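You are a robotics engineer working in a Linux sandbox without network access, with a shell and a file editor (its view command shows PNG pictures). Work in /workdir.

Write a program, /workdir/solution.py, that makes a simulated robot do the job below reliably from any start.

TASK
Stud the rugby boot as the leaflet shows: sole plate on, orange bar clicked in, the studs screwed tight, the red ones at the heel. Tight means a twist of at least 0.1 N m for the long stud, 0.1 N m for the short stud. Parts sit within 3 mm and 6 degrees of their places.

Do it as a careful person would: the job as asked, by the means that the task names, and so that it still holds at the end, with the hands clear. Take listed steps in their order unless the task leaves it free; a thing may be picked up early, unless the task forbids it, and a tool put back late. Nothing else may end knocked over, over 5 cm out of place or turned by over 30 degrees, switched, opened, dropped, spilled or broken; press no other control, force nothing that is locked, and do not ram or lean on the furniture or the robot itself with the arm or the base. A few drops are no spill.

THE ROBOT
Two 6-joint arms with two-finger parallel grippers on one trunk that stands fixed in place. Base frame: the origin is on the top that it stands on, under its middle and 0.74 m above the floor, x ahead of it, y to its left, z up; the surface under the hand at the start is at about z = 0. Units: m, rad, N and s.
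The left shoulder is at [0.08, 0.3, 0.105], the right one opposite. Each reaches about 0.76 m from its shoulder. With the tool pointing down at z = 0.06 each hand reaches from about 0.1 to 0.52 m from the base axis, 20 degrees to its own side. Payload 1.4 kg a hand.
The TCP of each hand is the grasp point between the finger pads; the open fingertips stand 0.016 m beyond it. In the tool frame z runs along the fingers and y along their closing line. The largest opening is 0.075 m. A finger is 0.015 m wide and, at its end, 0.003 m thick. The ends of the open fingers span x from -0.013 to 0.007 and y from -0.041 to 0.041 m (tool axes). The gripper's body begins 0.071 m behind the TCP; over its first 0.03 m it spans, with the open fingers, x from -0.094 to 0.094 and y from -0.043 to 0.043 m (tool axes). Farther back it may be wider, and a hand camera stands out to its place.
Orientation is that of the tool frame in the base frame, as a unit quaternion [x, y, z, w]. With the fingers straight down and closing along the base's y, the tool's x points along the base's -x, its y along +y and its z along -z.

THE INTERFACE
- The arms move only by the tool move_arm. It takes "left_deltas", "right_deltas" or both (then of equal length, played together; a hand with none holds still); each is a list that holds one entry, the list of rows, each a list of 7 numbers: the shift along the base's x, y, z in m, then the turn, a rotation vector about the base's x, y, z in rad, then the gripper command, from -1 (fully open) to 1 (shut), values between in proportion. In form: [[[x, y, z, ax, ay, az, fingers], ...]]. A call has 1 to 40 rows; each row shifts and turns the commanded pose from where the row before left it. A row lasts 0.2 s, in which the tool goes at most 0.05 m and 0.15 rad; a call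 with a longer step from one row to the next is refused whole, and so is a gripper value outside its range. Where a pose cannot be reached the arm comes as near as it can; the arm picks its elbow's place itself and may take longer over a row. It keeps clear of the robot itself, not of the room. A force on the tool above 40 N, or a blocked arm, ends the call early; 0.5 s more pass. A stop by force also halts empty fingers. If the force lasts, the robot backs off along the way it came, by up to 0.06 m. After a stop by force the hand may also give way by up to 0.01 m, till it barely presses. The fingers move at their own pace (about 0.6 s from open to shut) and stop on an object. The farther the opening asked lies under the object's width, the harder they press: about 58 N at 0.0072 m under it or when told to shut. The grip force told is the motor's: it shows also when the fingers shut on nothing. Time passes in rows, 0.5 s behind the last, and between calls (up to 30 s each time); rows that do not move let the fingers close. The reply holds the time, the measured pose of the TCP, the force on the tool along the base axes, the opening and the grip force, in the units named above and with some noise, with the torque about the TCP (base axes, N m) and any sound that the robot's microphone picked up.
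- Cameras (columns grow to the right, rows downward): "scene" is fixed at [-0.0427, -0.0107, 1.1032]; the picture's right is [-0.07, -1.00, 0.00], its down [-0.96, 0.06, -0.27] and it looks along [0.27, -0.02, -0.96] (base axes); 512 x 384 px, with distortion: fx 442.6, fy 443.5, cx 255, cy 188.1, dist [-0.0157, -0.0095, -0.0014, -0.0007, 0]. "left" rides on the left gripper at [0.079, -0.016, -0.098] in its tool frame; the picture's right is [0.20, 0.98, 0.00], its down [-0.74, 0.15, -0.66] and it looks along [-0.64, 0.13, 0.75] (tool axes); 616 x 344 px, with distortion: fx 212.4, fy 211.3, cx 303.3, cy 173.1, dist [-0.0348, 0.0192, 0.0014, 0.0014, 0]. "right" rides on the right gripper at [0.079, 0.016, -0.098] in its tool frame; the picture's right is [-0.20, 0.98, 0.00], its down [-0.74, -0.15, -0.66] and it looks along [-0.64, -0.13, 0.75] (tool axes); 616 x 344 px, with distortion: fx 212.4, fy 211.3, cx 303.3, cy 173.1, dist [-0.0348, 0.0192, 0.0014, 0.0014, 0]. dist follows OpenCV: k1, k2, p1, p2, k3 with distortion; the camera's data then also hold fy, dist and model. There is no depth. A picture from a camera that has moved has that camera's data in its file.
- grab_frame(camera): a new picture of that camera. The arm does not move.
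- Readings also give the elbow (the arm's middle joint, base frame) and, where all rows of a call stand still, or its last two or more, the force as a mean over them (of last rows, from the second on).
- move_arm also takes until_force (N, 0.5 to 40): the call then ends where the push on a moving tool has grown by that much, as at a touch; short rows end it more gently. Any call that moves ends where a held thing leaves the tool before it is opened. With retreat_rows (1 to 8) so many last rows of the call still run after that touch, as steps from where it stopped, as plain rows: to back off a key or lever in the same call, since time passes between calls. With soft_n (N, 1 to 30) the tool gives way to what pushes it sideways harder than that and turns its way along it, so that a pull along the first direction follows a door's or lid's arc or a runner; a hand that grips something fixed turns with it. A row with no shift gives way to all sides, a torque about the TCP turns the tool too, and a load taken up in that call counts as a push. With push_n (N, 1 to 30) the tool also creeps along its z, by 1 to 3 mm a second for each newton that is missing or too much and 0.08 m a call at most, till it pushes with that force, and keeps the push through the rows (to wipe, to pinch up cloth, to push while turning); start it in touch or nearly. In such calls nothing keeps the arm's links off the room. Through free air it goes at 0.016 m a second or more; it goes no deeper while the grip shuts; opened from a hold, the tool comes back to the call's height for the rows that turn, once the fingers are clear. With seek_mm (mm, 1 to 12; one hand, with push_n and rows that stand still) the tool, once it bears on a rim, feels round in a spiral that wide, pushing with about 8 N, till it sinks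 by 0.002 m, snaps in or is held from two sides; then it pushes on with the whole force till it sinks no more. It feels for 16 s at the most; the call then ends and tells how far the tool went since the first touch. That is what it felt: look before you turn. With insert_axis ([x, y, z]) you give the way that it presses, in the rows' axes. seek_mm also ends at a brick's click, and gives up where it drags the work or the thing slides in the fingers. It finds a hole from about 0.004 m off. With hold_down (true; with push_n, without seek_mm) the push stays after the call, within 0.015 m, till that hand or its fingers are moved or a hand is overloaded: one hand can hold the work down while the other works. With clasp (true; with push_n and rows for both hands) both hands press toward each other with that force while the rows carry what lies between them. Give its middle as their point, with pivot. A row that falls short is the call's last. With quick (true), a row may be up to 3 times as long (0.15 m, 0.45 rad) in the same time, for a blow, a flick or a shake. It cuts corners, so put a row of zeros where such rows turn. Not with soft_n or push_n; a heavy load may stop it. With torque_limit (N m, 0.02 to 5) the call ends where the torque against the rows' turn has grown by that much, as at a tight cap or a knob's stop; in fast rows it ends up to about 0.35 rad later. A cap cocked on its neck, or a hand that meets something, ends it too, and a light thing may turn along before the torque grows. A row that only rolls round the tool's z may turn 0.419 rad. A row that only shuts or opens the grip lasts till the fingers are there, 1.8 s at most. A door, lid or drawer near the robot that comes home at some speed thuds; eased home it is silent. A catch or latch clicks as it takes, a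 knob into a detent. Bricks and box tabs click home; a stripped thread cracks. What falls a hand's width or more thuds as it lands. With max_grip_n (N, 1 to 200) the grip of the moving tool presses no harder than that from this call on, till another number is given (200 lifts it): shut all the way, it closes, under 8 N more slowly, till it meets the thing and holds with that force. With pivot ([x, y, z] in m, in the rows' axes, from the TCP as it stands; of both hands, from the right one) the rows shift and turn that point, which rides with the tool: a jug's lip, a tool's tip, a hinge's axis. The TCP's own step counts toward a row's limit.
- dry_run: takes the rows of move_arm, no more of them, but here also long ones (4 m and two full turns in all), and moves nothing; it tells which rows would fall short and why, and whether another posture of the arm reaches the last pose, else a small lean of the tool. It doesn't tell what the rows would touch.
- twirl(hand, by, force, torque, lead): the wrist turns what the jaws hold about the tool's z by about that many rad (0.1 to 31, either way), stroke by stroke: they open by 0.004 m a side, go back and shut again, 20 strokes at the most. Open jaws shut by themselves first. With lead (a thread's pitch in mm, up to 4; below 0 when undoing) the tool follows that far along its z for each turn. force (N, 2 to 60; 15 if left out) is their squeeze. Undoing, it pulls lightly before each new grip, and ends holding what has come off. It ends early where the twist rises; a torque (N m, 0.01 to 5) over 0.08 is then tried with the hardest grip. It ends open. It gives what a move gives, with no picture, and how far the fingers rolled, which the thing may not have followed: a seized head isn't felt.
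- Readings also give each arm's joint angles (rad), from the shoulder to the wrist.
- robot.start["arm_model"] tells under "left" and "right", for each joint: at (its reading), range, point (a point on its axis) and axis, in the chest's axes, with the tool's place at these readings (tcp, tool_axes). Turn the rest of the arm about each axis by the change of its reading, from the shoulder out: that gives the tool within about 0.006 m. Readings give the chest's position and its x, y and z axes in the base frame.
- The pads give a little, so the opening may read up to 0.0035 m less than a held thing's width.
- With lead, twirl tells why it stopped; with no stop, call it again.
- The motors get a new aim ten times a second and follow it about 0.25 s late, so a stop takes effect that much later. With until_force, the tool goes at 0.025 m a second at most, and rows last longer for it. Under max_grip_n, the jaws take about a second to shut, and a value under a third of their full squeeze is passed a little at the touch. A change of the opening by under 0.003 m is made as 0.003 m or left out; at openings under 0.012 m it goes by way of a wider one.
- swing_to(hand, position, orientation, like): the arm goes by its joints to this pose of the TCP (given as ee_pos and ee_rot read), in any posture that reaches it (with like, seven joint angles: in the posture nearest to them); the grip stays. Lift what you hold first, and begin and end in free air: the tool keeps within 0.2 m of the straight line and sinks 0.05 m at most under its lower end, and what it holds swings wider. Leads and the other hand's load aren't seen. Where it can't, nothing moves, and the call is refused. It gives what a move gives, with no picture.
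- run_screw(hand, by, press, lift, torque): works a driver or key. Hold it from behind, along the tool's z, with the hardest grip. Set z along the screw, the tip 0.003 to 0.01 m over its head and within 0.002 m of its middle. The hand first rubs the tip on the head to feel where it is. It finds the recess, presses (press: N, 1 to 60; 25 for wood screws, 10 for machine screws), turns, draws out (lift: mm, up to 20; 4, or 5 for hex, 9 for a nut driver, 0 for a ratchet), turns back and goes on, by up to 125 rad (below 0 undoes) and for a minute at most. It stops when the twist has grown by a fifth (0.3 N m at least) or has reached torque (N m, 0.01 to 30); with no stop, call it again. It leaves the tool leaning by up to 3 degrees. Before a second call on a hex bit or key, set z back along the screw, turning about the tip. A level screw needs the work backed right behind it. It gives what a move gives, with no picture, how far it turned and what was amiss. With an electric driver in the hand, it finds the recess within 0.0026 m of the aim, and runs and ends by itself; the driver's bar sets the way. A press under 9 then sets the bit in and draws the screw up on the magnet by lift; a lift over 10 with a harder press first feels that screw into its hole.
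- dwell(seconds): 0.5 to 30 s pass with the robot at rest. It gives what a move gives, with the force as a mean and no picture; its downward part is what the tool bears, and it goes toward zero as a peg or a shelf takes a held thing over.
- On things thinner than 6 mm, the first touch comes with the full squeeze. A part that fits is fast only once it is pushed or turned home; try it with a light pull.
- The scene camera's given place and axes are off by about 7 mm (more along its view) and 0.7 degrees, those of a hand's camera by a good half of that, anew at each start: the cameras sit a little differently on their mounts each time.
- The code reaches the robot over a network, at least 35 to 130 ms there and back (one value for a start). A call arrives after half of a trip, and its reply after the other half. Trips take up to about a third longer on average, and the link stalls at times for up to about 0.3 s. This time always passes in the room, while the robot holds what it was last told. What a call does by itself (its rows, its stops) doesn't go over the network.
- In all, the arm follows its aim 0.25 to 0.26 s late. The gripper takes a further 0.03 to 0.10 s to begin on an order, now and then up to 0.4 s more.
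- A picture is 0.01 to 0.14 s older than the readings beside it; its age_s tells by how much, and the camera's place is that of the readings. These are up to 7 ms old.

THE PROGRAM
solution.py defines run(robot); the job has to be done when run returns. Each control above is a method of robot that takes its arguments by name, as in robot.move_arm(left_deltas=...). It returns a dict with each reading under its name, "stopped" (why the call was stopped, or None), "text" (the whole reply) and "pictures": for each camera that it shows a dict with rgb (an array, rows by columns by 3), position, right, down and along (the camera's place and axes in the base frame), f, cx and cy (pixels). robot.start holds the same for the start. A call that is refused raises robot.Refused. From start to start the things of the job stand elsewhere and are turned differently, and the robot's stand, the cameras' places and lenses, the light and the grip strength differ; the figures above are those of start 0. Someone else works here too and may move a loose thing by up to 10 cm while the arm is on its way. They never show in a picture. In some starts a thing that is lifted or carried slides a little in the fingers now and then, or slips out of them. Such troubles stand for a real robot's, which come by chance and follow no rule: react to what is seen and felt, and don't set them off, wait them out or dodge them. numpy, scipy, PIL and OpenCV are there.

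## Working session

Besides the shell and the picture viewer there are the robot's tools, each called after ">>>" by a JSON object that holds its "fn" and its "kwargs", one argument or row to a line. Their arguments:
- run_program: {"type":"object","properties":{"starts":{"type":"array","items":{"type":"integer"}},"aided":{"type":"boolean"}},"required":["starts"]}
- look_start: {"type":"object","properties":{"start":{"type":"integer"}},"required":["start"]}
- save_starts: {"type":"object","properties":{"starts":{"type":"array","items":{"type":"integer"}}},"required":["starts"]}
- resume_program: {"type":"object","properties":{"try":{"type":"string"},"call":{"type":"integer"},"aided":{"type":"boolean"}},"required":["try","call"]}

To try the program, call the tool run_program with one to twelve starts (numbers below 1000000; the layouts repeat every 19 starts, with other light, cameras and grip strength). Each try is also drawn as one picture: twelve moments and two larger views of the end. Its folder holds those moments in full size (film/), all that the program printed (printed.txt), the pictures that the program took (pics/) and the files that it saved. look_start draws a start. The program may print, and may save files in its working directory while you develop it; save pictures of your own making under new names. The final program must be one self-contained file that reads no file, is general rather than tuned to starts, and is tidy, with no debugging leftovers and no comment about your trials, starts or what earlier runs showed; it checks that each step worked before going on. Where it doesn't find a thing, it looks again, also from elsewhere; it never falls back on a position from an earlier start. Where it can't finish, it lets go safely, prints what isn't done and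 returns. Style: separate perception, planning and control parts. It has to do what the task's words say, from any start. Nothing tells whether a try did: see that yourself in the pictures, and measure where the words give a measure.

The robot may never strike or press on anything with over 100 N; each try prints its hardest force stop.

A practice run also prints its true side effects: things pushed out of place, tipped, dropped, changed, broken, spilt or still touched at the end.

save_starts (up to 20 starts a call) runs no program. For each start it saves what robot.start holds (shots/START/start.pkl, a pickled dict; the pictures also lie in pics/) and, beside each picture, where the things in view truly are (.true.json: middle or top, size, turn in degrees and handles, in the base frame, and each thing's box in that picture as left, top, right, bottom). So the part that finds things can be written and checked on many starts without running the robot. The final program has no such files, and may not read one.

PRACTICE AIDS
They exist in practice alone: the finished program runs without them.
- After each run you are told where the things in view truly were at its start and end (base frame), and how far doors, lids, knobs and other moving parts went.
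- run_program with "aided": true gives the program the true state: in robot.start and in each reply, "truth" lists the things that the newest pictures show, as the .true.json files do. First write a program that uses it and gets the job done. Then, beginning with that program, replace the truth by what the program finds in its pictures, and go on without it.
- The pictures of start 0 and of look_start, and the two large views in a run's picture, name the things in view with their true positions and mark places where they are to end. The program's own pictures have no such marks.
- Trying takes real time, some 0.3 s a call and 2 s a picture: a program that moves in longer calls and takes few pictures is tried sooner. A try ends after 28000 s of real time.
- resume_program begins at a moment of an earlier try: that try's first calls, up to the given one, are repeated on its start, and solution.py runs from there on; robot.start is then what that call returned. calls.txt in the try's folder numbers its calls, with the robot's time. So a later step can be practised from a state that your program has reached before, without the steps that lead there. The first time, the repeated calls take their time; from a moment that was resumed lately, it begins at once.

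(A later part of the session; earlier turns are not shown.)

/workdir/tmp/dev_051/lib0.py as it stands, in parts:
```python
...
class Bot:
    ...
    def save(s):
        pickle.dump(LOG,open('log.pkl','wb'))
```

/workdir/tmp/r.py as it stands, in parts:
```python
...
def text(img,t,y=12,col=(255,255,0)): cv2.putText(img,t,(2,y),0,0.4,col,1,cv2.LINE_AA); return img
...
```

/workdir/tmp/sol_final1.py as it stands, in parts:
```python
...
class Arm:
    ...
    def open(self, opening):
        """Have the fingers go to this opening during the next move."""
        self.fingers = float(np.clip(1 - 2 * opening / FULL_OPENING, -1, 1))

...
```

>>> {"fn": "run_program", "kwargs": {
  "starts": [221,222,223,224,225,226,227,228,229,230,231,232]
}}

```text
start 221: the program ran to its end; ended at 2885 s after 1094 calls; force stops 1, the hardest at 40 N; side effects: none; picture: runs/059_start221/film.png
truly, at the start (base frame, m): sole plate middle [0.278, 0.281, 0.015], turned -20.0 degrees; torsion bar middle [0.291, 0.002, 0.007], turned 143.0 degrees; long stud middle [0.467, -0.267, 0.009], turned -88.0 degrees; long stud middle [0.306, -0.369, 0.009], turned 95.0 degrees; short stud middle [0.215, -0.154, 0.02], turned -73.0 degrees; short stud middle [0.363, -0.25, 0.009], turned 166.0 degrees; short stud middle [0.41, -0.28, 0.009], turned 134.0 degrees; short stud middle [0.465, -0.311, 0.009], turned 135.0 degrees; sole plate rest middle [0.279, 0.284, 0.006], turned -20.0 degrees; stud holder middle [0.256, -0.196, 0.008], turned -73.0 degrees; leaflet middle [0.656, -0.077, 0.133], turned -98.0 degrees
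truly, at the end (base frame, m): sole plate middle [0.367, 0.0, 0.14], turned -90.0 degrees; torsion bar middle [0.369, 0.037, 0.145], turned 90.0 degrees; long stud middle [0.348, 0.105, 0.15], turned -143.0 degrees; long stud middle [0.391, 0.105, 0.15], turned -177.0 degrees; short stud middle [0.337, -0.037, 0.148], turned -93.0 degrees; short stud middle [0.338, -0.097, 0.148], turned -157.0 degrees; short stud middle [0.397, -0.037, 0.148], turned -151.0 degrees; short stud middle [0.388, -0.097, 0.148], turned -177.0 degrees; sole plate rest middle [0.279, 0.284, 0.006], turned -20.0 degrees; stud holder middle [0.256, -0.196, 0.008], turned -73.0 degrees
The boot is studded.

start 222: the program ran to its end; ended at 2483 s after 859 calls; force stops 0; side effects: none; picture: runs/059_start222/film.png
truly, at the start (base frame, m): sole plate middle [0.471, 0.344, 0.015], turned 13.0 degrees; torsion bar middle [0.429, 0.222, 0.007], turned 162.0 degrees; long stud middle [0.421, -0.171, 0.009], turned 179.0 degrees; long stud middle [0.21, -0.265, 0.009], turned 72.0 degrees; short stud middle [0.248, -0.104, 0.009], turned -170.0 degrees; short stud middle [0.13, -0.151, 0.009], turned 109.0 degrees; short stud middle [0.409, -0.274, 0.009], turned 143.0 degrees; short stud middle [0.413, -0.381, 0.009], turned -174.0 degrees; stud holder middle [0.32, -0.28, 0.008], turned -90.0 degrees; sole plate rest middle [0.471, 0.347, 0.006], turned 13.0 degrees; leaflet middle [0.602, -0.118, 0.133], turned -77.0 degrees
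truly, at the end (base frame, m): sole plate middle [0.367, 0.0, 0.14], turned -90.0 degrees; torsion bar middle [0.369, 0.037, 0.145], turned 90.0 degrees; long stud middle [0.348, 0.105, 0.15], turned -151.0 degrees; long stud middle [0.391, 0.105, 0.15], turned -175.0 degrees; short stud middle [0.397, -0.037, 0.148], turned -169.0 degrees; short stud middle [0.338, -0.097, 0.148], turned -157.0 degrees; short stud middle [0.388, -0.097, 0.148], turned -166.0 degrees; short stud middle [0.337, -0.037, 0.148], turned -155.0 degrees; stud holder middle [0.32, -0.28, 0.008], turned -90.0 degrees; sole plate rest middle [0.471, 0.348, 0.006], turned 13.0 degrees
The boot is studded.

start 223: the program ran to its end; ended at 2365 s after 820 calls; force stops 0; side effects: none; picture: runs/059_start223/film.png
truly, at the start (base frame, m): sole plate middle [0.408, 0.268, 0.015], turned 23.0 degrees; torsion bar middle [0.15, 0.08, 0.007], turned -60.0 degrees; long stud middle [0.463, -0.284, 0.009], turned -174.0 degrees; long stud middle [0.289, -0.428, 0.022], turned -81.0 degrees; short stud middle [0.238, -0.238, 0.009], turned -180.0 degrees; short stud middle [0.281, -0.376, 0.02], turned -81.0 degrees; short stud middle [0.399, -0.355, 0.009], turned 7.0 degrees; short stud middle [0.506, -0.363, 0.009], turned -31.0 degrees; sole plate rest middle [0.407, 0.271, 0.006], turned 23.0 degrees; stud holder middle [0.307, -0.373, 0.008], turned -81.0 degrees; leaflet middle [0.666, -0.163, 0.133], turned -88.0 degrees
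truly, at the end (base frame, m): sole plate middle [0.366, -0.1, 0.14], turned -90.0 degrees; torsion bar middle [0.369, -0.063, 0.145], turned -90.0 degrees; long stud middle [0.391, 0.005, 0.15], turned -151.0 degrees; long stud middle [0.348, 0.005, 0.15], turned 34.0 degrees; short stud middle [0.397, -0.137, 0.148], turned -164.0 degrees; short stud middle [0.338, -0.197, 0.148], turned -22.0 degrees; short stud middle [0.337, -0.137, 0.148], turned -160.0 degrees; short stud middle [0.388, -0.197, 0.148], turned 179.0 degrees; stud holder middle [0.307, -0.373, 0.008], turned -81.0 degrees; sole plate rest middle [0.407, 0.272, 0.006], turned 23.0 degrees
The boot is studded.

start 224: the program ran to its end; ended at 3554 s after 1235 calls; force stops 0; side effects: none; picture: runs/059_start224/film.png
truly, at the start (base frame, m): sole plate middle [0.464, 0.459, 0.015], turned -4.0 degrees; torsion bar middle [0.221, 0.155, 0.007], turned 23.0 degrees; long stud middle [0.438, -0.046, 0.009], turned -55.0 degrees; long stud middle [0.186, -0.234, 0.009], turned -147.0 degrees; short stud middle [0.352, -0.077, 0.009], turned 123.0 degrees; short stud middle [0.3, -0.104, 0.009], turned 105.0 degrees; short stud middle [0.327, -0.212, 0.02], turned -74.0 degrees; short stud middle [0.341, -0.262, 0.02], turned -74.0 degrees; stud holder middle [0.301, -0.22, 0.008], turned -74.0 degrees; sole plate rest middle [0.464, 0.463, 0.006], turned -4.0 degrees; leaflet middle [0.718, 0.034, 0.133], turned -86.0 degrees
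truly, at the end (base frame, m): sole plate middle [0.367, 0.1, 0.14], turned -90.0 degrees; torsion bar middle [0.369, 0.137, 0.145], turned -90.0 degrees; long stud middle [0.348, 0.205, 0.15], turned -99.0 degrees; long stud middle [0.392, 0.205, 0.15], turned 176.0 degrees; short stud middle [0.337, 0.063, 0.148], turned -122.0 degrees; short stud middle [0.397, 0.063, 0.148], turned 175.0 degrees; short stud middle [0.388, 0.003, 0.148], turned 17.0 degrees; short stud middle [0.111, -0.29, 0.009], turned -143.0 degrees; stud holder middle [0.3, -0.221, 0.008], turned -75.0 degrees; sole plate rest middle [0.464, 0.463, 0.006], turned -3.0 degrees
Stopped: no grey stud is in sight. Not done: screw a grey stud tight in hole 6

start 225: the program ran to its end; ended at 2310 s after 840 calls; force stops 0; side effects: none; picture: runs/059_start225/film.png
truly, at the start (base frame, m): sole plate middle [0.389, 0.276, 0.015], turned -19.0 degrees; torsion bar middle [0.192, -0.034, 0.007], turned -91.0 degrees; long stud middle [0.461, -0.176, 0.009], turned 25.0 degrees; long stud middle [0.155, -0.373, 0.009], turned -63.0 degrees; short stud middle [0.191, -0.146, 0.009], turned 12.0 degrees; short stud middle [0.256, -0.294, 0.01], turned 124.0 degrees; short stud middle [0.524, -0.318, 0.009], turned -65.0 degrees; short stud middle [0.343, -0.457, 0.009], turned 55.0 degrees; sole plate rest middle [0.39, 0.279, 0.006], turned -19.0 degrees; stud holder middle [0.32, -0.33, 0.008], turned -90.0 degrees; leaflet middle [0.649, -0.064, 0.133], turned -97.0 degrees
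truly, at the end (base frame, m): sole plate middle [0.366, -0.05, 0.14], turned -90.0 degrees; torsion bar middle [0.369, -0.013, 0.145], turned -91.0 degrees; long stud middle [0.391, 0.055, 0.15], turned 174.0 degrees; long stud middle [0.349, 0.055, 0.15], turned -149.0 degrees; short stud middle [0.337, -0.087, 0.148], turned -154.0 degrees; short stud middle [0.338, -0.147, 0.148], turned -164.0 degrees; short stud middle [0.397, -0.087, 0.148], turned -139.0 degrees; short stud middle [0.388, -0.147, 0.148], turned -134.0 degrees; stud holder middle [0.32, -0.33, 0.008], turned -90.0 degrees; sole plate rest middle [0.39, 0.279, 0.006], turned -19.0 degrees
The boot is studded.

start 226: the program ran to its end; ended at 3754 s after 1362 calls; force stops 0; side effects: none; picture: runs/059_start226/film.png
truly, at the start (base frame, m): sole plate middle [0.264, 0.414, 0.015], turned 14.0 degrees; torsion bar middle [0.076, 0.125, 0.007], turned -89.0 degrees; long stud middle [0.405, -0.099, 0.009], turned 89.0 degrees; long stud middle [0.13, -0.255, 0.009], turned -43.0 degrees; short stud middle [0.209, -0.097, 0.009], turned 50.0 degrees; short stud middle [0.309, -0.136, 0.009], turned -7.0 degrees; short stud middle [0.303, -0.272, 0.02], turned -90.0 degrees; short stud middle [0.303, -0.324, 0.02], turned -90.0 degrees; stud holder middle [0.275, -0.272, 0.008], turned -90.0 degrees; sole plate rest middle [0.263, 0.417, 0.006], turned 14.0 degrees; leaflet middle [0.604, 0.053, 0.133], turned -83.0 degrees
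truly, at the end (base frame, m): sole plate middle [0.317, 0.05, 0.14], turned -90.0 degrees; torsion bar middle [0.319, 0.087, 0.145], turned -90.0 degrees; long stud middle [0.342, 0.155, 0.15], turned 161.0 degrees; long stud middle [0.299, 0.155, 0.15], turned -177.0 degrees; short stud middle [0.287, 0.013, 0.148], turned -112.0 degrees; short stud middle [0.347, 0.013, 0.148], turned -124.0 degrees; short stud middle [0.338, -0.047, 0.148], turned -100.0 degrees; short stud middle [0.329, -0.028, 0.152], turned -24.0 degrees; sole plate rest middle [0.263, 0.417, 0.006], turned 14.0 degrees; stud holder middle [0.275, -0.272, 0.008], turned -90.0 degrees
Stopped: no grey stud is in sight. Not done: screw a grey stud tight in hole 6

start 227: the program ran to its end; ended at 2522 s after 968 calls; force stops 0; side effects: none; picture: runs/059_start227/film.png
truly, at the start (base frame, m): sole plate middle [0.409, 0.369, 0.015], turned 5.0 degrees; torsion bar middle [0.33, 0.194, 0.007], turned -168.0 degrees; long stud middle [0.473, -0.185, 0.009], turned 47.0 degrees; long stud middle [0.339, -0.424, 0.009], turned 53.0 degrees; short stud middle [0.293, -0.228, 0.02], turned -90.0 degrees; short stud middle [0.089, -0.13, 0.009], turned -49.0 degrees; short stud middle [0.448, -0.316, 0.009], turned 58.0 degrees; short stud middle [0.44, -0.256, 0.009], turned -156.0 degrees; sole plate rest middle [0.409, 0.372, 0.006], turned 5.0 degrees; stud holder middle [0.32, -0.28, 0.008], turned -90.0 degrees; leaflet middle [0.644, -0.059, 0.133], turned -101.0 degrees
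truly, at the end (base frame, m): sole plate middle [0.366, 0.0, 0.14], turned -90.0 degrees; torsion bar middle [0.369, 0.037, 0.145], turned -91.0 degrees; long stud middle [0.391, 0.105, 0.15], turned 168.0 degrees; long stud middle [0.348, 0.105, 0.15], turned -137.0 degrees; short stud middle [0.388, -0.097, 0.148], turned -9.0 degrees; short stud middle [0.337, -0.037, 0.148], turned -126.0 degrees; short stud middle [0.338, -0.097, 0.148], turned -156.0 degrees; short stud middle [0.397, -0.037, 0.148], turned -136.0 degrees; stud holder middle [0.319, -0.281, 0.008], turned -90.0 degrees; sole plate rest middle [0.409, 0.372, 0.006], turned 5.0 degrees
The boot is studded.

start 228: the program ran to its end; ended at 2366 s after 800 calls; force stops 0; side effects: none; picture: runs/059_start228/film.png
truly, at the start (base frame, m): sole plate middle [0.509, 0.336, 0.015], turned -9.0 degrees; torsion bar middle [0.256, 0.108, 0.007], turned 61.0 degrees; long stud middle [0.43, -0.173, 0.009], turned 2.0 degrees; long stud middle [0.293, -0.332, 0.022], turned -90.0 degrees; short stud middle [0.152, -0.091, 0.009], turned -133.0 degrees; short stud middle [0.154, -0.168, 0.009], turned -71.0 degrees; short stud middle [0.428, -0.287, 0.009], turned 61.0 degrees; short stud middle [0.482, -0.372, 0.009], turned -43.0 degrees; stud holder middle [0.32, -0.28, 0.008], turned -90.0 degrees; sole plate rest middle [0.51, 0.34, 0.006], turned -9.0 degrees; leaflet middle [0.616, -0.069, 0.133], turned -104.0 degrees
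truly, at the end (base frame, m): sole plate middle [0.366, 0.0, 0.14], turned -90.0 degrees; torsion bar middle [0.369, 0.037, 0.145], turned 89.0 degrees; long stud middle [0.391, 0.105, 0.15], turned -166.0 degrees; long stud middle [0.348, 0.105, 0.15], turned -1.0 degrees; short stud middle [0.388, -0.097, 0.148], turned -171.0 degrees; short stud middle [0.338, -0.097, 0.148], turned 170.0 degrees; short stud middle [0.397, -0.037, 0.148], turned -170.0 degrees; short stud middle [0.337, -0.037, 0.148], turned -152.0 degrees; stud holder middle [0.32, -0.28, 0.008], turned -90.0 degrees; sole plate rest middle [0.51, 0.34, 0.006], turned -9.0 degrees
The boot is studded.

start 229: the program ran to its end; ended at 2424 s after 830 calls; force stops 0; side effects: none; picture: runs/059_start229/film.png
truly, at the start (base frame, m): sole plate middle [0.278, 0.266, 0.015], turned -19.0 degrees; torsion bar middle [0.206, 0.14, 0.007], turned 169.0 degrees; long stud middle [0.354, -0.204, 0.022], turned -77.0 degrees; long stud middle [0.179, -0.407, 0.009], turned -18.0 degrees; short stud middle [0.114, -0.123, 0.009], turned 41.0 degrees; short stud middle [0.199, -0.309, 0.009], turned 114.0 degrees; short stud middle [0.365, -0.255, 0.02], turned -77.0 degrees; short stud middle [0.397, -0.384, 0.009], turned -26.0 degrees; stud holder middle [0.339, -0.261, 0.008], turned -77.0 degrees; sole plate rest middle [0.279, 0.269, 0.006], turned -19.0 degrees; leaflet middle [0.631, 0.027, 0.133], turned -78.0 degrees
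truly, at the end (base frame, m): sole plate middle [0.366, 0.0, 0.14], turned -90.0 degrees; torsion bar middle [0.369, 0.037, 0.145], turned 90.0 degrees; long stud middle [0.349, 0.105, 0.15], turned -85.0 degrees; long stud middle [0.392, 0.105, 0.15], turned -122.0 degrees; short stud middle [0.337, -0.037, 0.148], turned 177.0 degrees; short stud middle [0.338, -0.097, 0.148], turned -161.0 degrees; short stud middle [0.397, -0.037, 0.148], turned -103.0 degrees; short stud middle [0.388, -0.097, 0.148], turned -170.0 degrees; stud holder middle [0.338, -0.261, 0.008], turned -77.0 degrees; sole plate rest middle [0.279, 0.269, 0.006], turned -19.0 degrees
The boot is studded.

start 230: the program ran to its end; ended at 2803 s after 991 calls; force stops 0; side effects: none; picture: runs/059_start230/film.png
truly, at the start (base frame, m): sole plate middle [0.735, -0.157, 0.015], turned -112.0 degrees; torsion bar middle [0.491, 0.121, 0.007], turned -107.0 degrees; long stud middle [0.287, -0.16, 0.009], turned 162.0 degrees; long stud middle [0.071, 0.113, 0.009], turned 52.0 degrees; short stud middle [0.265, 0.177, 0.009], turned 69.0 degrees; short stud middle [0.197, 0.115, 0.02], turned -153.0 degrees; short stud middle [0.225, -0.153, 0.009], turned -15.0 degrees; leaflet middle [0.383, -0.396, 0.133], turned -179.0 degrees; stud holder middle [0.209, 0.091, 0.008], turned -153.0 degrees; sole plate rest middle [0.738, -0.158, 0.006], turned -112.0 degrees
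truly, at the end (base frame, m): sole plate middle [0.4, -0.067, 0.14], turned -180.0 degrees; torsion bar middle [0.437, -0.069, 0.145], turned 0.0 degrees; long stud middle [0.505, -0.091, 0.15], turned -136.0 degrees; long stud middle [0.505, -0.048, 0.15], turned -20.0 degrees; short stud middle [0.363, -0.097, 0.148], turned 101.0 degrees; short stud middle [0.303, -0.088, 0.148], turned 133.0 degrees; short stud middle [0.363, -0.037, 0.148], turned 113.0 degrees; short stud middle [0.303, -0.038, 0.148], turned -167.0 degrees; leaflet middle [0.383, -0.396, 0.133], turned -179.0 degrees
The boot is studded.

start 231: the program ran to its end; ended at 2395 s after 840 calls; force stops 0; side effects: none; picture: runs/059_start231/film.png
truly, at the start (base frame, m): sole plate middle [0.325, 0.363, 0.015], turned -4.0 degrees; torsion bar middle [0.275, 0.244, 0.007], turned 114.0 degrees; long stud middle [0.41, -0.227, 0.022], turned -98.0 degrees; long stud middle [0.223, -0.198, 0.009], turned 78.0 degrees; short stud middle [0.117, 0.033, 0.009], turned -153.0 degrees; short stud middle [0.224, -0.136, 0.009], turned -124.0 degrees; short stud middle [0.402, -0.279, 0.02], turned -98.0 degrees; short stud middle [0.394, -0.33, 0.02], turned -98.0 degrees; stud holder middle [0.375, -0.275, 0.008], turned -98.0 degrees; sole plate rest middle [0.325, 0.366, 0.006], turned -4.0 degrees; leaflet middle [0.674, 0.044, 0.133], turned -93.0 degrees
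truly, at the end (base frame, m): sole plate middle [0.366, 0.05, 0.14], turned -90.0 degrees; torsion bar middle [0.369, 0.087, 0.145], turned 91.0 degrees; long stud middle [0.349, 0.155, 0.15], turned -43.0 degrees; long stud middle [0.391, 0.155, 0.15], turned 170.0 degrees; short stud middle [0.397, 0.013, 0.148], turned 172.0 degrees; short stud middle [0.388, -0.047, 0.148], turned -109.0 degrees; short stud middle [0.337, 0.013, 0.148], turned 22.0 degrees; short stud middle [0.338, -0.047, 0.148], turned -3.0 degrees; sole plate rest middle [0.325, 0.366, 0.006], turned -4.0 degrees; stud holder middle [0.375, -0.275, 0.008], turned -99.0 degrees
The boot is studded.

start 232: the program ran to its end; ended at 2485 s after 877 calls; force stops 0; side effects: none; picture: runs/059_start232/film.png
truly, at the start (base frame, m): sole plate middle [0.294, 0.353, 0.015], turned 16.0 degrees; torsion bar middle [0.201, 0.112, 0.007], turned 24.0 degrees; long stud middle [0.347, -0.228, 0.022], turned -90.0 degrees; long stud middle [0.41, -0.414, 0.009], turned 54.0 degrees; short stud middle [0.25, -0.149, 0.009], turned 37.0 degrees; short stud middle [0.14, -0.212, 0.009], turned 21.0 degrees; short stud middle [0.456, -0.229, 0.009], turned 16.0 degrees; short stud middle [0.459, -0.348, 0.009], turned -174.0 degrees; stud holder middle [0.32, -0.28, 0.008], turned -90.0 degrees; sole plate rest middle [0.293, 0.357, 0.006], turned 16.0 degrees; leaflet middle [0.619, -0.067, 0.133], turned -82.0 degrees
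truly, at the end (base frame, m): sole plate middle [0.366, 0.0, 0.14], turned -90.0 degrees; torsion bar middle [0.369, 0.037, 0.145], turned -90.0 degrees; long stud middle [0.349, 0.105, 0.15], turned -33.0 degrees; long stud middle [0.392, 0.105, 0.15], turned -112.0 degrees; short stud middle [0.388, -0.097, 0.148], turned -171.0 degrees; short stud middle [0.338, -0.097, 0.148], turned -155.0 degrees; short stud middle [0.337, -0.037, 0.148], turned -153.0 degrees; short stud middle [0.397, -0.037, 0.148], turned -158.0 degrees; sole plate rest middle [0.293, 0.357, 0.006], turned 16.0 degrees; stud holder middle [0.32, -0.28, 0.008], turned -90.0 degrees
The boot is studded.
```

```bash
cd /workdir && cp solution.py tmp/sol_final2.py && rm -rf tmp/dev_059 && cp -r dev tmp/dev_059 && ls runs/059_start224 runs/059_start226 && ls runs/059_start224/pics | wc -l && head -30 runs/059_start224/calls.txt && cat runs/059_start224/printed.txt
```

```text
runs/059_start224:
calls.txt
film
film.png
pics
printed.txt
solution.py

runs/059_start226:
calls.txt
film
film.png
pics
printed.txt
solution.py
542
1 4.2 s move_arm
2 8.4 s move_arm
3 8.4 s grab_frame
4 11.7 s move_arm
5 11.8 s grab_frame
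6 16.2 s move_arm
7 16.3 s grab_frame
8 18.9 s move_arm
9 19.0 s grab_frame
10 26.7 s move_arm
11 26.8 s grab_frame
12 32.0 s move_arm
13 35.0 s move_arm
14 35.1 s grab_frame
15 39.6 s move_arm
16 39.6 s grab_frame
17 42.3 s move_arm
18 42.4 s grab_frame
19 50.1 s move_arm
20 50.1 s grab_frame
21 55.5 s move_arm
22 65.1 s move_arm
23 65.1 s grab_frame
24 68.5 s move_arm
25 68.5 s grab_frame
26 74.7 s move_arm
27 78.9 s move_arm
28 79.0 s grab_frame
29 81.7 s move_arm
30 81.8 s grab_frame
Stopped: no grey stud is in sight. Not done: screw a grey stud tight in hole 6
```

View /workdir/runs/059_start224/film.png

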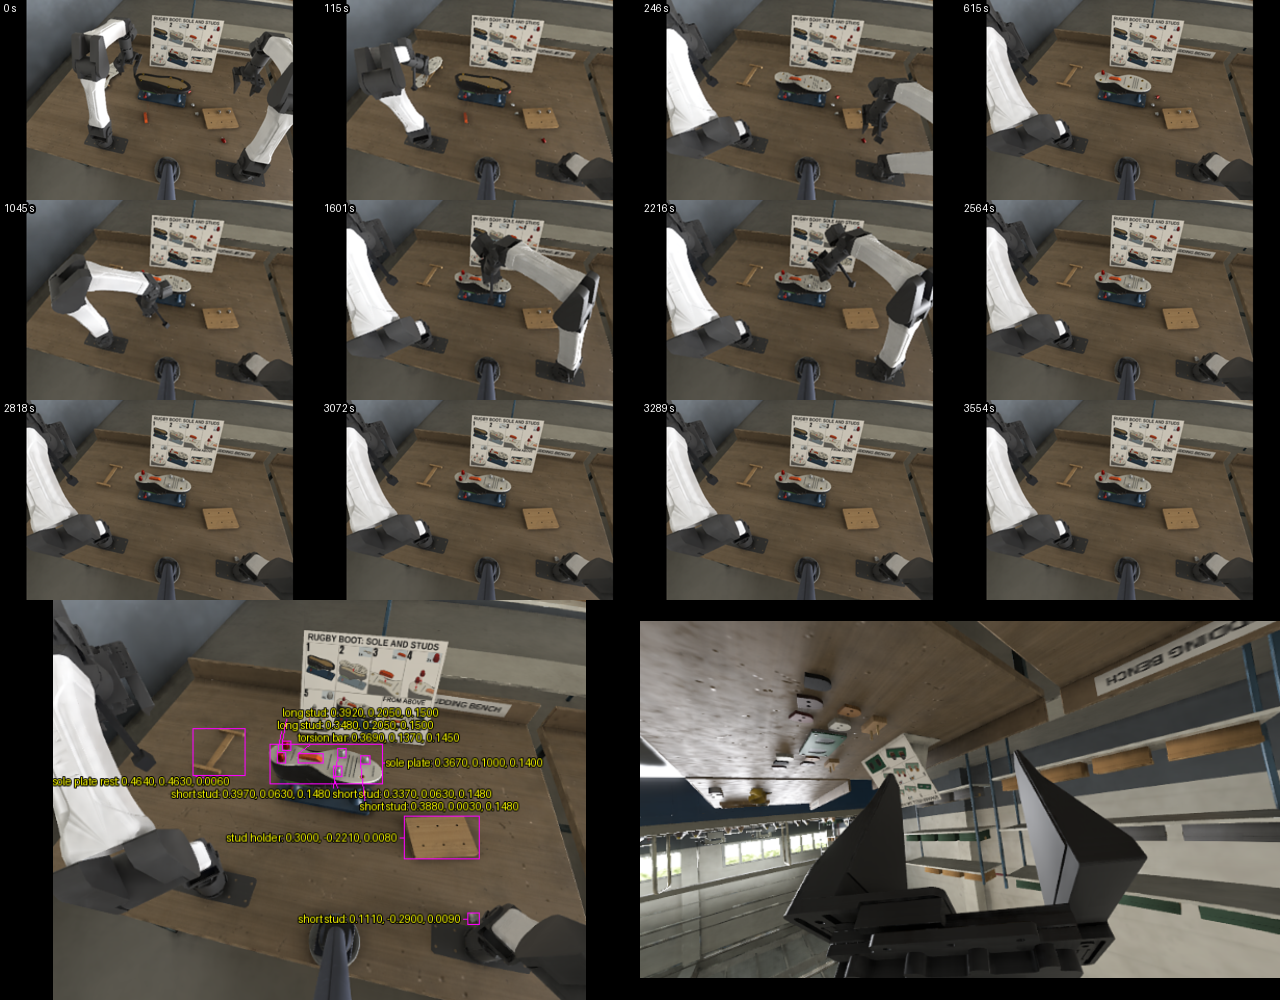

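View /workdir/runs/059_start226/film.png

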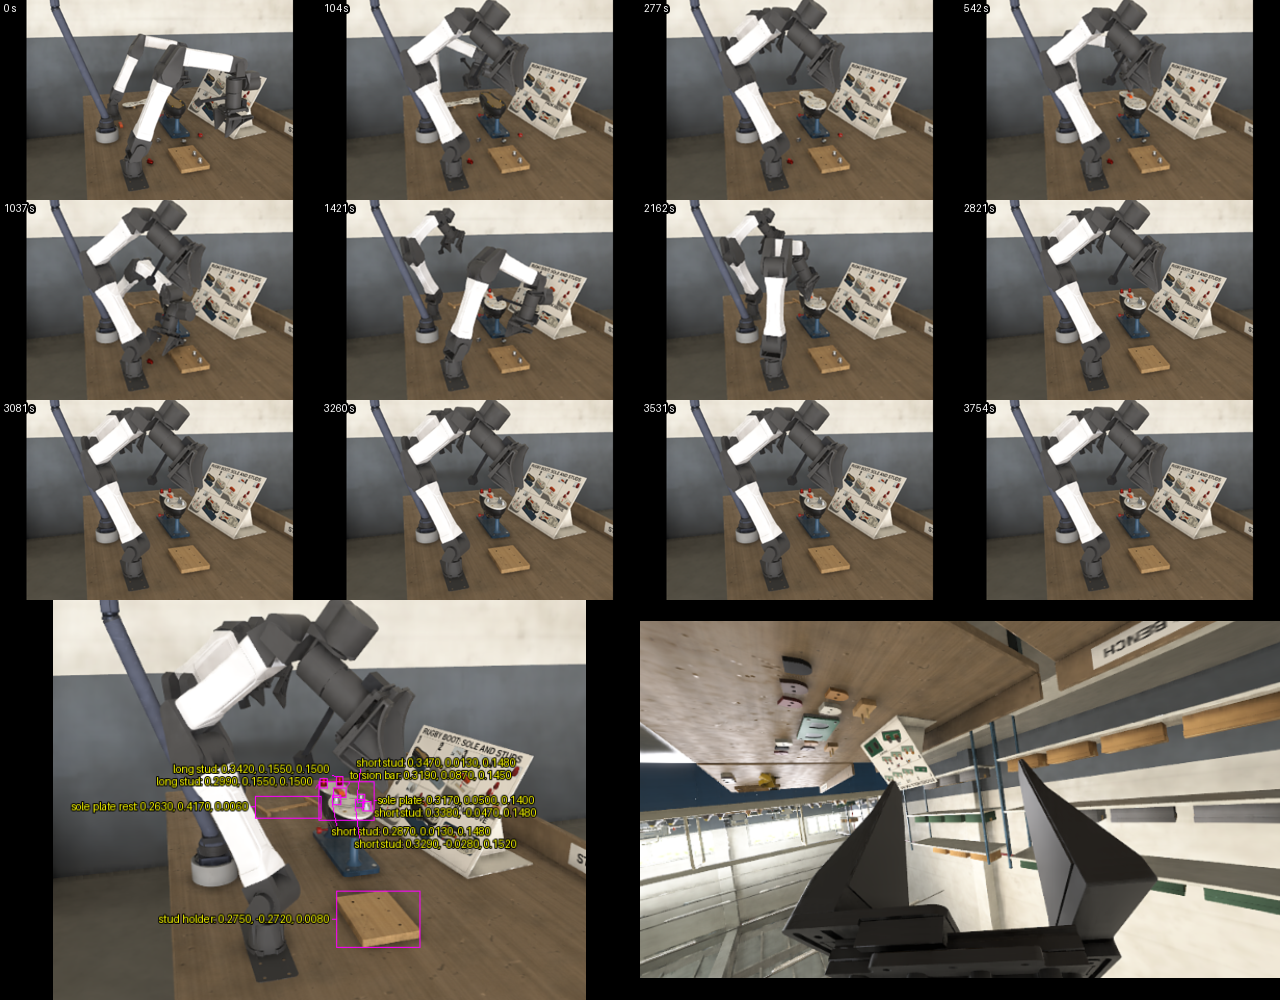

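```bash
cd /workdir && ls runs/059_start224/pics | sed -n 1,12p; ls runs/059_start224/film; python - <<'E'
import re
for r in ('224','226'):
    L=[l.split() for l in open(f'runs/059_start{r}/calls.txt')]
    g=[(int(l[0]),float(l[1])) for l in L if l[3]=='grab_frame']
    print(r,len(g))
    print(' '.join(f'{i+1}:{c}@{t:.0f}' for i,(c,t) in enumerate(g) if t>1900 and t<2900))
E
```

```text
000_left.json
000_left.png
000_right.json
000_right.png
000_scene.json
000_scene.png
004_scene.json
004_scene.png
006_left.json
006_left.png
009_left.json
009_left.png
00_0s.png
01_115s.png
02_246s.png
03_615s.png
04_1045s.png
05_1601s.png
06_2216s.png
07_2564s.png
08_2818s.png
09_3072s.png
10_3289s.png
11_3554s.png
224 268
73:682@1902 74:690@1916 75:692@1918 76:704@1935 77:706@1937 78:720@1956 79:806@2260 80:808@2263 81:810@2267 82:812@2270 83:814@2278 84:817@2286 85:819@2291 86:821@2294 87:823@2301 88:825@2307 89:827@2311 90:829@2315 91:831@2318 92:833@2326 93:836@2334 94:838@2339 95:840@2342 96:842@2349 97:845@2359 98:849@2389 99:851@2392 100:853@2397 101:855@2399 102:857@2407 103:860@2416 104:862@2420 105:864@2423 106:866@2431 107:868@2437 108:870@2440 109:872@2445 110:874@2448 111:876@2455 112:879@2464 113:881@2468 114:883@2471 115:885@2478 116:888@2488 117:892@2516 118:894@2519 119:896@2524 120:898@2527 121:900@2534 122:903@2543 123:905@2548 124:907@2550 125:909@2558 126:911@2564 127:913@2567 128:915@2572 129:917@2574 130:919@2582 131:922@2590 132:924@2594 133:926@2597 134:928@2605 135:931@2615 136:935@2642 137:937@2646 138:939@2650 139:941@2653 140:943@2660 141:946@2669 142:948@2674 143:950@2676 144:952@2684 145:954@2690 146:956@2693 147:958@2697 148:960@2700 149:962@2708 150:965@2716 151:967@2720 152:969@2723 153:971@2731 154:974@2741 155:978@2771 156:980@2774 157:982@2779 158:984@2781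 159:986@2789 160:989@2797 161:991@2802 162:993@2804 163:995@2812 164:997@2818 165:999@2821 166:1001@2825 167:1003@2828 168:1005@2836 169:1008@2844 170:1010@2849 171:1012@2851 172:1014@2859 173:1017@2869 174:1021@2897
226 244
83:791@2179 84:794@2184 85:801@2196 86:803@2198 87:828@2230 88:926@2561 89:929@2566 90:936@2578 91:938@2580 92:951@2600 93:960@2620 94:967@2636 95:969@2639 96:971@2644 97:973@2647 98:975@2654 99:978@2663 100:980@2668 101:982@2670 102:984@2678 103:987@2688 104:990@2696 105:1001@2715 106:1003@2718 107:1006@2723 108:1013@2737 109:1015@2738 110:1057@2794 111:1059@2821 112:1061@2824 113:1063@2829 114:1065@2832 115:1067@2840 116:1070@2849 117:1072@2853 118:1074@2856 119:1076@2864 120:1078@2870 121:1080@2873 122:1082@2877 123:1084@2880 124:1086@2888 125:1089@2896
```

```bash
cd /workdir && cat dev/p7_scene.py
```

```text
# ======================================================================================
# Perception: the scene
# ======================================================================================

WIDE = np.array([0.02] * 3 + [0.08] * 3)
NARROW = np.array([0.004] * 3 + [0.02] * 3)
ALOFT = 0.1          # what lies higher lies on the boot


def box_corners(box):
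    return apply(box.T, box.half * [(x, y, z) for x in (-1, 1) for y in (-1, 1) for z in (-1, 1)])


class Scene:
    """What is known of the room, from the hands' pictures."""

    def __init__(self, robot, arms):
        self.robot, self.arms, self.overhead = robot, arms, FixedCamera(robot.start["pictures"]["scene"])
        self.map = Map([arm.calibration for arm in arms] + [self.overhead])
        self.things, self.in_sight = {}, set()
        self.spots, self.hints = ({kind: [] for kind in PIECES} for _ in range(2))
        self.fixtures = {"robot": [MAST, *FOOT, *CLAMPS], "rest": [], "board": [], "fittings": []}

    def frame(self, name):
        return self.things[name].T

    def covered(self):
        """Whether the plate lies on the boot."""
        return "plate" in self.things and self.frame("plate")[2, 3] > ALOFT

    def furniture(self):
        """Boxes round the large things, by name."""
        boxes = dict(self.fixtures)
        for name, thing in self.things.items():
            boxes[name] = [Box(thing.T, low, high) for low, high in BULK.get(name, ())]
        return boxes

    def look(self, arm=None):
        """A picture of an arm's camera, or of the scene camera, with the robot in it marked as unseen."""
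        if arm is None:
            view = View(self.robot.grab_frame(camera="scene")["pictures"]["scene"], self.overhead)
        else:
            view = arm.look()
            if view.opening > FULL_OPENING - 0.001:
                self.see_fingers(view)
            view = view.past_hand()
        for other in self.arms:
            if other is not arm:
                shape = other.shape()
                view.hide_balls(shape.balls(other.q[None])[0], shape.radii + 0.01)
        return view

    def see_fingers(self, view):
        edges, M = finger_edges(FULL_OPENING), inv(view.calibration.lens())
        known = sum(s.thing is None and s.calibration is view.calibration for s in self.map.sightings)
        shifts = [(0, 0)] if known > 1 else [(x, y) for x in (-0.004, 0, 0.004) for y in (-0.004, 0, 0.004)]
        fits = [track(view, edges, shifted(M, (x, y, 0)), [0.005] * 3 + [0.012] * 3, (7, 4, 2, 1.5)) for x, y in shifts]
        fit = max(fits, key=lambda fit: fit.matched)
        if fit.share > 0.7 and known < 5:
            self.map.add(view, fit)
            self.map.adjust(1)

    def unobstructed(self, view, name):
        """The view without what hides a thing, or the table."""
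        if name == "boot" or (name == "plate" and self.covered()):
            hiding = ("fittings",)
        elif name == "table":
            hiding = ("boot", "leaflet", "plate", *self.fixtures)
        else:
            hiding = {"boot", "leaflet"} - {name}
        boxes, to_camera = self.furniture(), inv(view.camera)
        return view.without([apply(to_camera, box_corners(box)) for key in hiding for box in boxes.get(key, ())])

    def follow(self, view, name, spread=NARROW):
        """Fit a known thing near its place; a good fit goes into the map. None if too little of it is in sight."""
        M, enough = inv(view.camera) @ self.frame(name), KINDS[name].enough
        fit = track(self.unobstructed(view, name), KINDS[name].model, M, spread)
        if fit.share < 0.6 or fit.matched < enough:
            return False if fit.share < 0.45 and fit.seen > enough else None
        self.map.add(view, fit, self.things[name])
        return True

    def refresh(self, view, empty=True):
        """Take in a picture. It calibrates the arm, and shows where loose things are now."""
        self.in_sight = set()
        for name in ("plate", "holder") if self.covered() else ("boot", "plate", "holder"):
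            seen = self.follow(view, name) if name in self.things else None
            if seen or (seen is False and empty and name != "boot" and self.discover([view], name, moved=True)):
                self.in_sight.add(name)
        self.map.adjust()

    def loosen(self, name):
        """From now on a thing that may have been touched counts as a new one."""
        if name in self.things:
            old = self.things[name]
            self.things[name] = Thing(name, old.T, KINDS[name].spread, old.rough)

    def discover(self, views, name, moved=False):
        """Search whole pictures for a thing. It counts as a new one unless it is about where it was."""
        kind, seen = KINDS[name], [self.unobstructed(view, name) for view in views]
        best, most = None, 1.3 * kind.enough
        for guess in search(seen, kind, 3):
            fits = [(view, track(view, kind.model, inv(view.camera) @ guess, WIDE, (8, 5, 3, 2, 1.5))) for view in seen]
            fits = [(view, fit) for view, fit in fits if fit.share > 0.7 and fit.matched > 0.5 * kind.enough
                    and kind.stands(view.camera @ fit.M)]
            if sum(fit.matched for _, fit in fits) > most:
                best, most = fits, sum(fit.matched for _, fit in fits)
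        if best is None:
            return False
        view, fit = max(best, key=lambda pair: pair[1].matched)
        T, known = view.camera @ fit.M, self.things.get(name)
        if known is None or norm(known.T[:3, 3] - T[:3, 3]) > (0.004 if moved else 0.08):
            place = T @ inv(kind.rest)
            rest = flat_pose(*place[:2, 3], heading(place[:, 0])) @ kind.rest
            self.things[name] = Thing(name, rest, kind.spread, kind.rough)
            if moved and name == "plate":
                self.place_plate(T)
        for view, fit in best:
            if self.frame(name)[:3, 0] @ T[:3, 0] < 0:
                fit = track(view, kind.model, fit.M @ pose(rotation=rot(np.pi * Z)), NARROW)
            self.map.add(view, fit, self.things[name])
        return True

    def take_in(self, views):
        """Find the large things in the first pictures of the room."""
        missed = []
        for view in views:
            for name in ("boot", "plate", "holder"):
                if (name in self.things and self.follow(view, name)) or self.discover([view], name):
                    self.map.adjust()
                else:
                    missed.append((view, name))
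        for name in KINDS:
            if name not in self.things and self.discover(views, name):
                self.map.adjust()
        for view, name in missed:
            if name in self.things:
                self.follow(view, name)
        self.map.adjust()
        if "plate" in self.things:
            self.fixtures["rest"] = [Box(self.frame("plate"), *ends) for ends in PLATE_REST]
        if "boot" in self.things:
            self.fixtures["board"] = [Box(self.frame("boot"), *BACKBOARD)]
            self.chart(views)

    def take_in_again(self, views):
        """Find the loose things afresh."""
        for name in ("plate", "holder"):
            if not (name in self.things and any([self.follow(view, name) for view in views])):
                self.discover(views, name, moved=True)
        self.map.adjust()
        self.chart(views)

    def in_holder(self, points):
        if "holder" not in self.things:
            return np.zeros(points.shape[:-1], bool)
        return (abs(apply(inv(self.frame("holder")), points)[..., :2]) < HOLDER_HALF).all(-1) & (points[..., 2] < ALOFT)

    def ground(self, points):
        """The height of the table, the holder or the fitted plate under points."""
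        return np.where(points[..., 2] > ALOFT, self.frame("boot")[2, 3], HOLDER_TOP * self.in_holder(points))

    def on_bench(self, points, margin=0.0):
        return (abs(apply(inv(self.frame("boot")), points)[..., :2]) < BENCH_HALF - margin).all(-1)

    def over_boot(self, point):
        return (abs(apply(inv(self.frame("boot")), point)[:2]) < (0.22, 0.14)).all()

    def spots_in(self, views, area=WORK_AREA):
        points = plan_grid(area)
        points[..., 2] = self.ground(points) + 0.012
        return find_spots([self.unobstructed(view, "table") for view in views], points)

    def chart(self, views):
        """Note from an overview where small parts clearly are, and where they might be."""
        sighted = {sighting.calibration for sighting in self.map.sightings}
        for kind, spots in self.spots_in([view for view in views if view.calibration in sighted]).items():
            spots = [(point, clear) for point, clear in spots if self.on_bench(point) and point[0] > 0]
            self.spots[kind] = [point for point, clear in spots if clear > 0.2]
            self.hints[kind] = [point for point, clear in spots if clear <= 0.2][:4]

    def plate_on_boot(self, view):
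        """Look for the plate on the boot, where it may lie askew, and take it in. Returns whether it is there."""
        kind, M = KINDS["plate"], inv(view.camera) @ self.frame("boot")
        steps = (0, -1, 1, -2, 2)
        guesses = [flat_pose(0.015 * i, 0.015 * j, 0.1 * k) for i in steps for j in steps for k in steps]
        fits = [track(view, kind.model, M @ guess, WIDE, (8, 5, 3, 2, 1.5)) for guess in guesses]
        fit = max(fits, key=lambda fit: fit.matched)
        there = fit.share > 0.7 and fit.matched > kind.enough
        if there:
            self.place_plate(view.camera @ fit.M)
        self.refresh(view)
        return there

    def plate_seated(self):
        """Whether the last picture showed the plate down over all the inserts."""
        if "plate" not in self.in_sight:
            return False
        off = apply(inv(self.frame("boot")) @ self.frame("plate"), HOLES) - HOLES
        note("plate off", off.mean(0), off[:, 2], True)
        return off[:, 2].max() < 0.0018 and norm(off).max() < 0.004

    def strays(self, view, kind, clearness):
        """The point, if any, where a small part shows this clearly on the fitted plate, its slot left aside."""
        piece, T = PIECES[kind], self.frame("plate")
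        slot = box_corners(Box(T @ pose(SLOT), (*-SLOT_HALF, -PLATE_THICKNESS), (*SLOT_HALF, 0)))
        view = self.unobstructed(view, "plate").without([apply(inv(view.camera), slot)], 2)
        points = apply(T, plan_grid(((-0.125, 0.125), (-0.036, 0.04)), 2 * piece.reach).reshape(-1, 3) + 0.01 * Z)
        parts = [locate(view, kind, point, T[2, 3], piece.rests()[:3], piece.reach) for point in points]
        best = max(parts, key=lambda part: part.score)
        return [best.middle] if best.score > clearness * piece.enough else []

    def places(self, kind):
        """Points where things of a kind are thought to be, the first to be taken first."""
        if kind == "plate":
            return [self.frame(kind)[:3, 3]] if kind in self.things else []
        return list(self.spots[kind])

    def forget(self, kind, point):
        """A thing is not in this place, or no longer."""
        if kind == "plate":
            self.things.pop(kind, None)
        else:
            apart = PIECES[kind].radius + 0.004
            self.spots[kind] = [spot for spot in self.spots[kind] if norm((spot - point)[:2]) > apart]
            self.loosen("holder")

    def remember(self, kind, point, first=True):
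        """A small part is in this place on the table; it is to be taken first, or last."""
        if kind in PIECES and point[2] < ALOFT:
            self.forget(kind, point)
            self.spots[kind].insert(0 if first else len(self.spots[kind]), point)

    def inspect(self, view, kind, point, earlier=None):
        """The thing of this kind near a point, or None. An earlier sight of it helps to tell how it lies,
        and how far off it is when the camera is low."""
        if kind == "plate":
            T = self.frame(kind)
            ground = apply(T, GRIP_POINTS[kind] * (1, 1, 0))[2] - PLATE_THICKNESS
            return Part(kind, T, ground) if kind in self.in_sight else None
        piece = PIECES[kind]
        if earlier is None:
            spots = self.spots_in([view], point[:2, None] + (-0.12, 0.12))[kind]
            point = next((spot for spot, _ in spots if norm((spot - point)[:2]) < 0.02 and point[2] < ALOFT), point)
        rests = piece.rests() + ([] if kind == "bar" else [(pose(), 0 if self.in_holder(point) else 99)])
        evidence = earlier.evidence if earlier else 0
        part = locate(view, kind, point, float(self.ground(point)), rests, piece.reach, evidence)
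        if earlier is None:
            return part if part.score > piece.enough else None
        sight = part.middle - view.camera[:3, 3]
        ahead, trust = direction(heading(sight)), 1 / (1 + (0.5 * norm(sight[:2]) / sight[2]) ** 2)
        part.T = shifted(part.T, (1 - trust) * ((earlier.middle - part.middle) @ ahead) * ahead)
        return part if part.score > 0.65 * piece.enough else None

    def plate_in_hand(self, view, held):
        """The plate's pose in the tool frame, from the one it had when gripped; None if it isn't seen."""
        to_lens, pivot = inv(view.calibration.lens()), apply(held, GRIP_POINTS["plate"])
        guesses = [turned(held @ pose(x * X), pitch * Y, pivot)
                   for x in (0, -0.008, 0.008) for pitch in np.arange(-5, 6) * 0.06]
        spread = (0.004, 0.002, 0.003, 0.03, 0.06, 0.05)
        fits = [track(view, KINDS["plate"].model, to_lens @ guess, spread, (8, 5, 3, 2, 1.5)) for guess in guesses]
        fit = max(fits, key=lambda fit: fit.matched)
        return inv(to_lens) @ fit.M if fit.share > 0.55 else None

    def part_in_hand(self, views, kind, held):
        """A small part's pose in the tool frame, or None. Unlike what lies behind, it stays put in the pictures."""
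        piece, views, to_lens = PIECES[kind], [view.bare() for view in views], inv(views[0].calibration.lens())
        view, middle = views[-1], apply(held, piece.middle)
        model = Placed(piece.model, flat_pose(0, 0, np.pi / 6 * (kind != "bar" and view.opening > ON_CORNERS)))
        pitches = np.arange(-12, 13) * (0.04 if kind in STUD_LENGTH else 0.004)
        slides = np.repeat(np.arange(-20, 21) * 0.7, 3)
        poses = [to_lens @ turned(held, pitch * Y, middle) for pitch in pitches]
        shifts = np.c_[0.2 * np.sign(to_lens[0, 0]) * slides + np.resize([-1, 0, 1], len(slides)), -slides]
        scores = scan(views, model, poses, shifts) - piece.enough * (0.6 * abs(pitches)[:, None] + 0.015 * abs(slides))
        k, j = np.unravel_index(scores.argmax(), scores.shape)
        centre = apply(to_lens, middle)
        ray = view.rays(view.project(centre) + shifts[j])[0]
        guess = shifted(poses[k], ray * norm(centre) / norm(ray) - centre)
        fit = track(view, model, guess, (0.0005, 0.0005, 0.0005, 0.01, 0.03, 0.02), (1.5, 1.5))
        return inv(to_lens) @ fit.M if scores[k, j] > 0.35 * piece.enough else None

    def place_plate(self, T):
        self.things["plate"] = Thing("plate", T, (0.01, 0.01, 0.005, 0.05, 0.05, 0.1))

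    def fitted(self, kind, T):
        corners = PIECES[kind].model.corners
        self.fixtures["fittings"].append(Box(T, corners.min(0).clip((-1, -1, 0)), corners.max(0)))
```

```bash
cd /workdir && cat > tmp/sheet.py <<'E'
import sys,glob,os,json
from PIL import Image,ImageDraw
def pics(run):
    fs=sorted(glob.glob(f'runs/{run}/pics/*.png'),key=lambda f:(int(os.path.basename(f).split('_')[0]),f))
    return fs
if __name__=='__main__':
    run=sys.argv[1]; fs=pics(run)
    sel=[f for f in fs if any(int(a.split('-')[0])<=int(os.path.basename(f).split('_')[0])<=int(a.split('-')[-1]) for a in sys.argv[2].split(','))]
    if len(sys.argv)>3: sel=[f for f in sel if any(k in f for k in sys.argv[3].split(','))]
    n=len(sel); cols=2 if n<=6 else 3; w,h=(616,344) if cols==2 else (520,290)
    S=Image.new('RGB',(cols*w,((n+cols-1)//cols)*h))
    for i,f in enumerate(sel):
        im=Image.open(f).convert('RGB').resize((w,h)); ImageDraw.Draw(im).text((4,4),os.path.basename(f),fill='yellow'); S.paste(im,((i%cols)*w,(i//cols)*h))
    S.save('tmp/a.png'); print(n)
E
python - <<'E'
import sys; sys.path.insert(0,'tmp')
from sheet import *
for r in ('224','226'):
    fs=pics('059_start'+r); print(len(fs)); print(' '.join(os.path.basename(f)[:-4] for f in fs[:300]))
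E
```

```text
271
000_left 000_right 000_scene 004_scene 006_left 009_left 011_left 014_left 018_right 021_right 023_right 026_right 031_right 033_right 037_left 040_left 043_left 045_left 049_left 058_left 066_left 073_left 075_left 079_left 089_left 107_left 109_left 113_left 121_left 123_left 142_right 144_right 148_right 160_right 162_right 166_left 173_left 175_left 191_left 284_scene 286_left 288_left 290_left 292_left 295_right 297_right 300_right 302_right 305_right 308_right 316_right 318_right 334_left 431_left 434_left 447_left 449_left 452_left 459_left 461_left 474_left 557_left 561_right 572_right 574_right 578_right 587_right 589_right 602_right 702_right 705_right 712_right 714_right 738_left 742_right 745_right 753_right 755_right 767_right 769_right 783_right 872_scene 874_left 876_left 878_left 880_left 883_right 885_right 887_right 889_right 891_scene 893_left 895_left 897_left 899_left 902_right 904_right 906_right 908_right 911_left 915_scene 917_left 919_left 921_left 923_left 926_right 928_right 930_right 932_right 934_scene 936_left 938_left 940_left 942_left 945_right 947_right 949_right 951_right 954_left 958_scene 960_left 962_left 964_left 966_left 969_right 971_right 973_right 975_right 977_scene 979_left 981_left 983_left 985_left 988_right 990_right 992_right 994_right 997_left 1001_scene 1003_left 1005_left 1007_left 1009_left 1012_right 1014_right 1016_right 1018_right 1020_scene 1022_left 1024_left 1026_left 1028_left 1031_right 1033_right 1035_right 1037_right 1040_left 1044_scene 1046_left 1048_left 1050_left 1052_left 1055_right 1057_right 1059_right 1061_right 1063_scene 1065_left 1067_left 1069_left 1071_left 1074_right 1076_right 1078_right 1080_right 1083_left 1087_scene 1089_left 1091_left 1093_left 1095_left 1098_right 1100_right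 1102_right 1104_right 1106_scene 1108_left 1110_left 1112_left 1114_left 1117_right 1119_right 1121_right 1123_right 1126_left 1130_scene 1132_left 1134_left 1136_left 1138_left 1141_right 1143_right 1145_right 1147_right 1149_scene 1151_left 1153_left 1155_left 1157_left 1160_right 1162_right 1164_right 1166_right 1169_left 1173_scene 1175_left 1177_left 1179_left 1181_left 1184_right 1186_right 1188_right 1190_right 1192_scene 1194_left 1196_left 1198_left 1200_left 1203_right 1205_right 1207_right 1209_right 1212_left 1216_scene 1218_left 1220_left 1222_left 1224_left 1227_right 1229_right 1231_right 1233_right 1235_scene 1237_left 1239_left 1241_left 1243_left 1246_right 1248_right 1250_right 1252_right 1255_left 1259_scene 1261_left 1263_left 1265_left 1267_left 1270_right 1272_right 1274_right 1276_right 1278_scene 1280_left 1282_left 1284_left 1286_left 1289_right 1291_right 1293_right 1295_right 1298_left
247
000_left 000_right 000_scene 004_scene 006_left 009_left 011_left 014_left 018_right 021_right 023_right 026_right 031_right 033_right 037_left 040_left 042_left 046_left 062_left 064_left 067_left 070_left 083_left 096_left 098_left 102_left 117_left 119_left 124_right 131_right 134_right 161_right 167_left 169_left 171_left 176_right 184_right 186_right 202_right 206_right 220_right 222_right 227_left 235_left 237_left 252_left 343_left 354_left 356_left 360_left 369_left 380_left 383_left 393_left 403_left 414_left 425_left 428_left 437_left 446_left 451_right 464_right 466_right 469_right 478_right 480_right 494_right 581_right 584_right 597_right 599_right 602_right 610_right 612_right 626_right 708_right 711_right 722_right 724_right 727_right 735_right 737_right 751_right 753_right 768_right 857_right 860_right 867_right 869_right 894_right 995_right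 998_right 1005_right 1007_right 1020_right 1029_left 1036_scene 1038_left 1040_left 1042_left 1044_left 1047_right 1049_right 1051_right 1053_right 1056_right 1059_right 1070_right 1072_right 1075_right 1082_right 1084_right 1127_left 1129_scene 1131_left 1133_left 1135_left 1137_left 1140_right 1142_right 1144_right 1146_right 1148_scene 1150_left 1152_left 1154_left 1156_left 1159_right 1161_right 1163_right 1165_right 1168_left 1172_scene 1174_left 1176_left 1178_left 1180_left 1183_right 1185_right 1187_right 1189_right 1191_scene 1193_left 1195_left 1197_left 1199_left 1202_right 1204_right 1206_right 1208_right 1211_left 1215_scene 1217_left 1219_left 1221_left 1223_left 1226_right 1228_right 1230_right 1232_right 1234_scene 1236_left 1238_left 1240_left 1242_left 1245_right 1247_right 1249_right 1251_right 1254_left 1258_scene 1260_left 1262_left 1264_left 1266_left 1269_right 1271_right 1273_right 1275_right 1277_scene 1279_left 1281_left 1283_left 1285_left 1288_right 1290_right 1292_right 1294_right 1297_left 1301_scene 1303_left 1305_left 1307_left 1309_left 1312_right 1314_right 1316_right 1318_right 1320_scene 1322_left 1324_left 1326_left 1328_left 1331_right 1333_right 1335_right 1337_right 1340_left 1342_left 1346_scene 1348_left 1350_left 1352_left 1354_left 1357_right 1359_right 1361_right 1363_right 1365_scene 1367_left 1369_left 1371_left 1373_left 1376_right 1378_right 1380_right 1382_right 1385_left 1389_scene 1391_left 1393_left 1395_left 1397_left 1400_right 1402_right 1404_right 1406_right 1408_scene 1410_left 1412_left 1414_left 1416_left 1419_right 1421_right 1423_right 1425_right 1428_left
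```

```bash
cd /workdir && python tmp/sheet.py 059_start224 702-783 && cp tmp/a.png tmp/b.png && python tmp/sheet.py 059_start226 995-1029,1056-1127
```

```text
12
14
```

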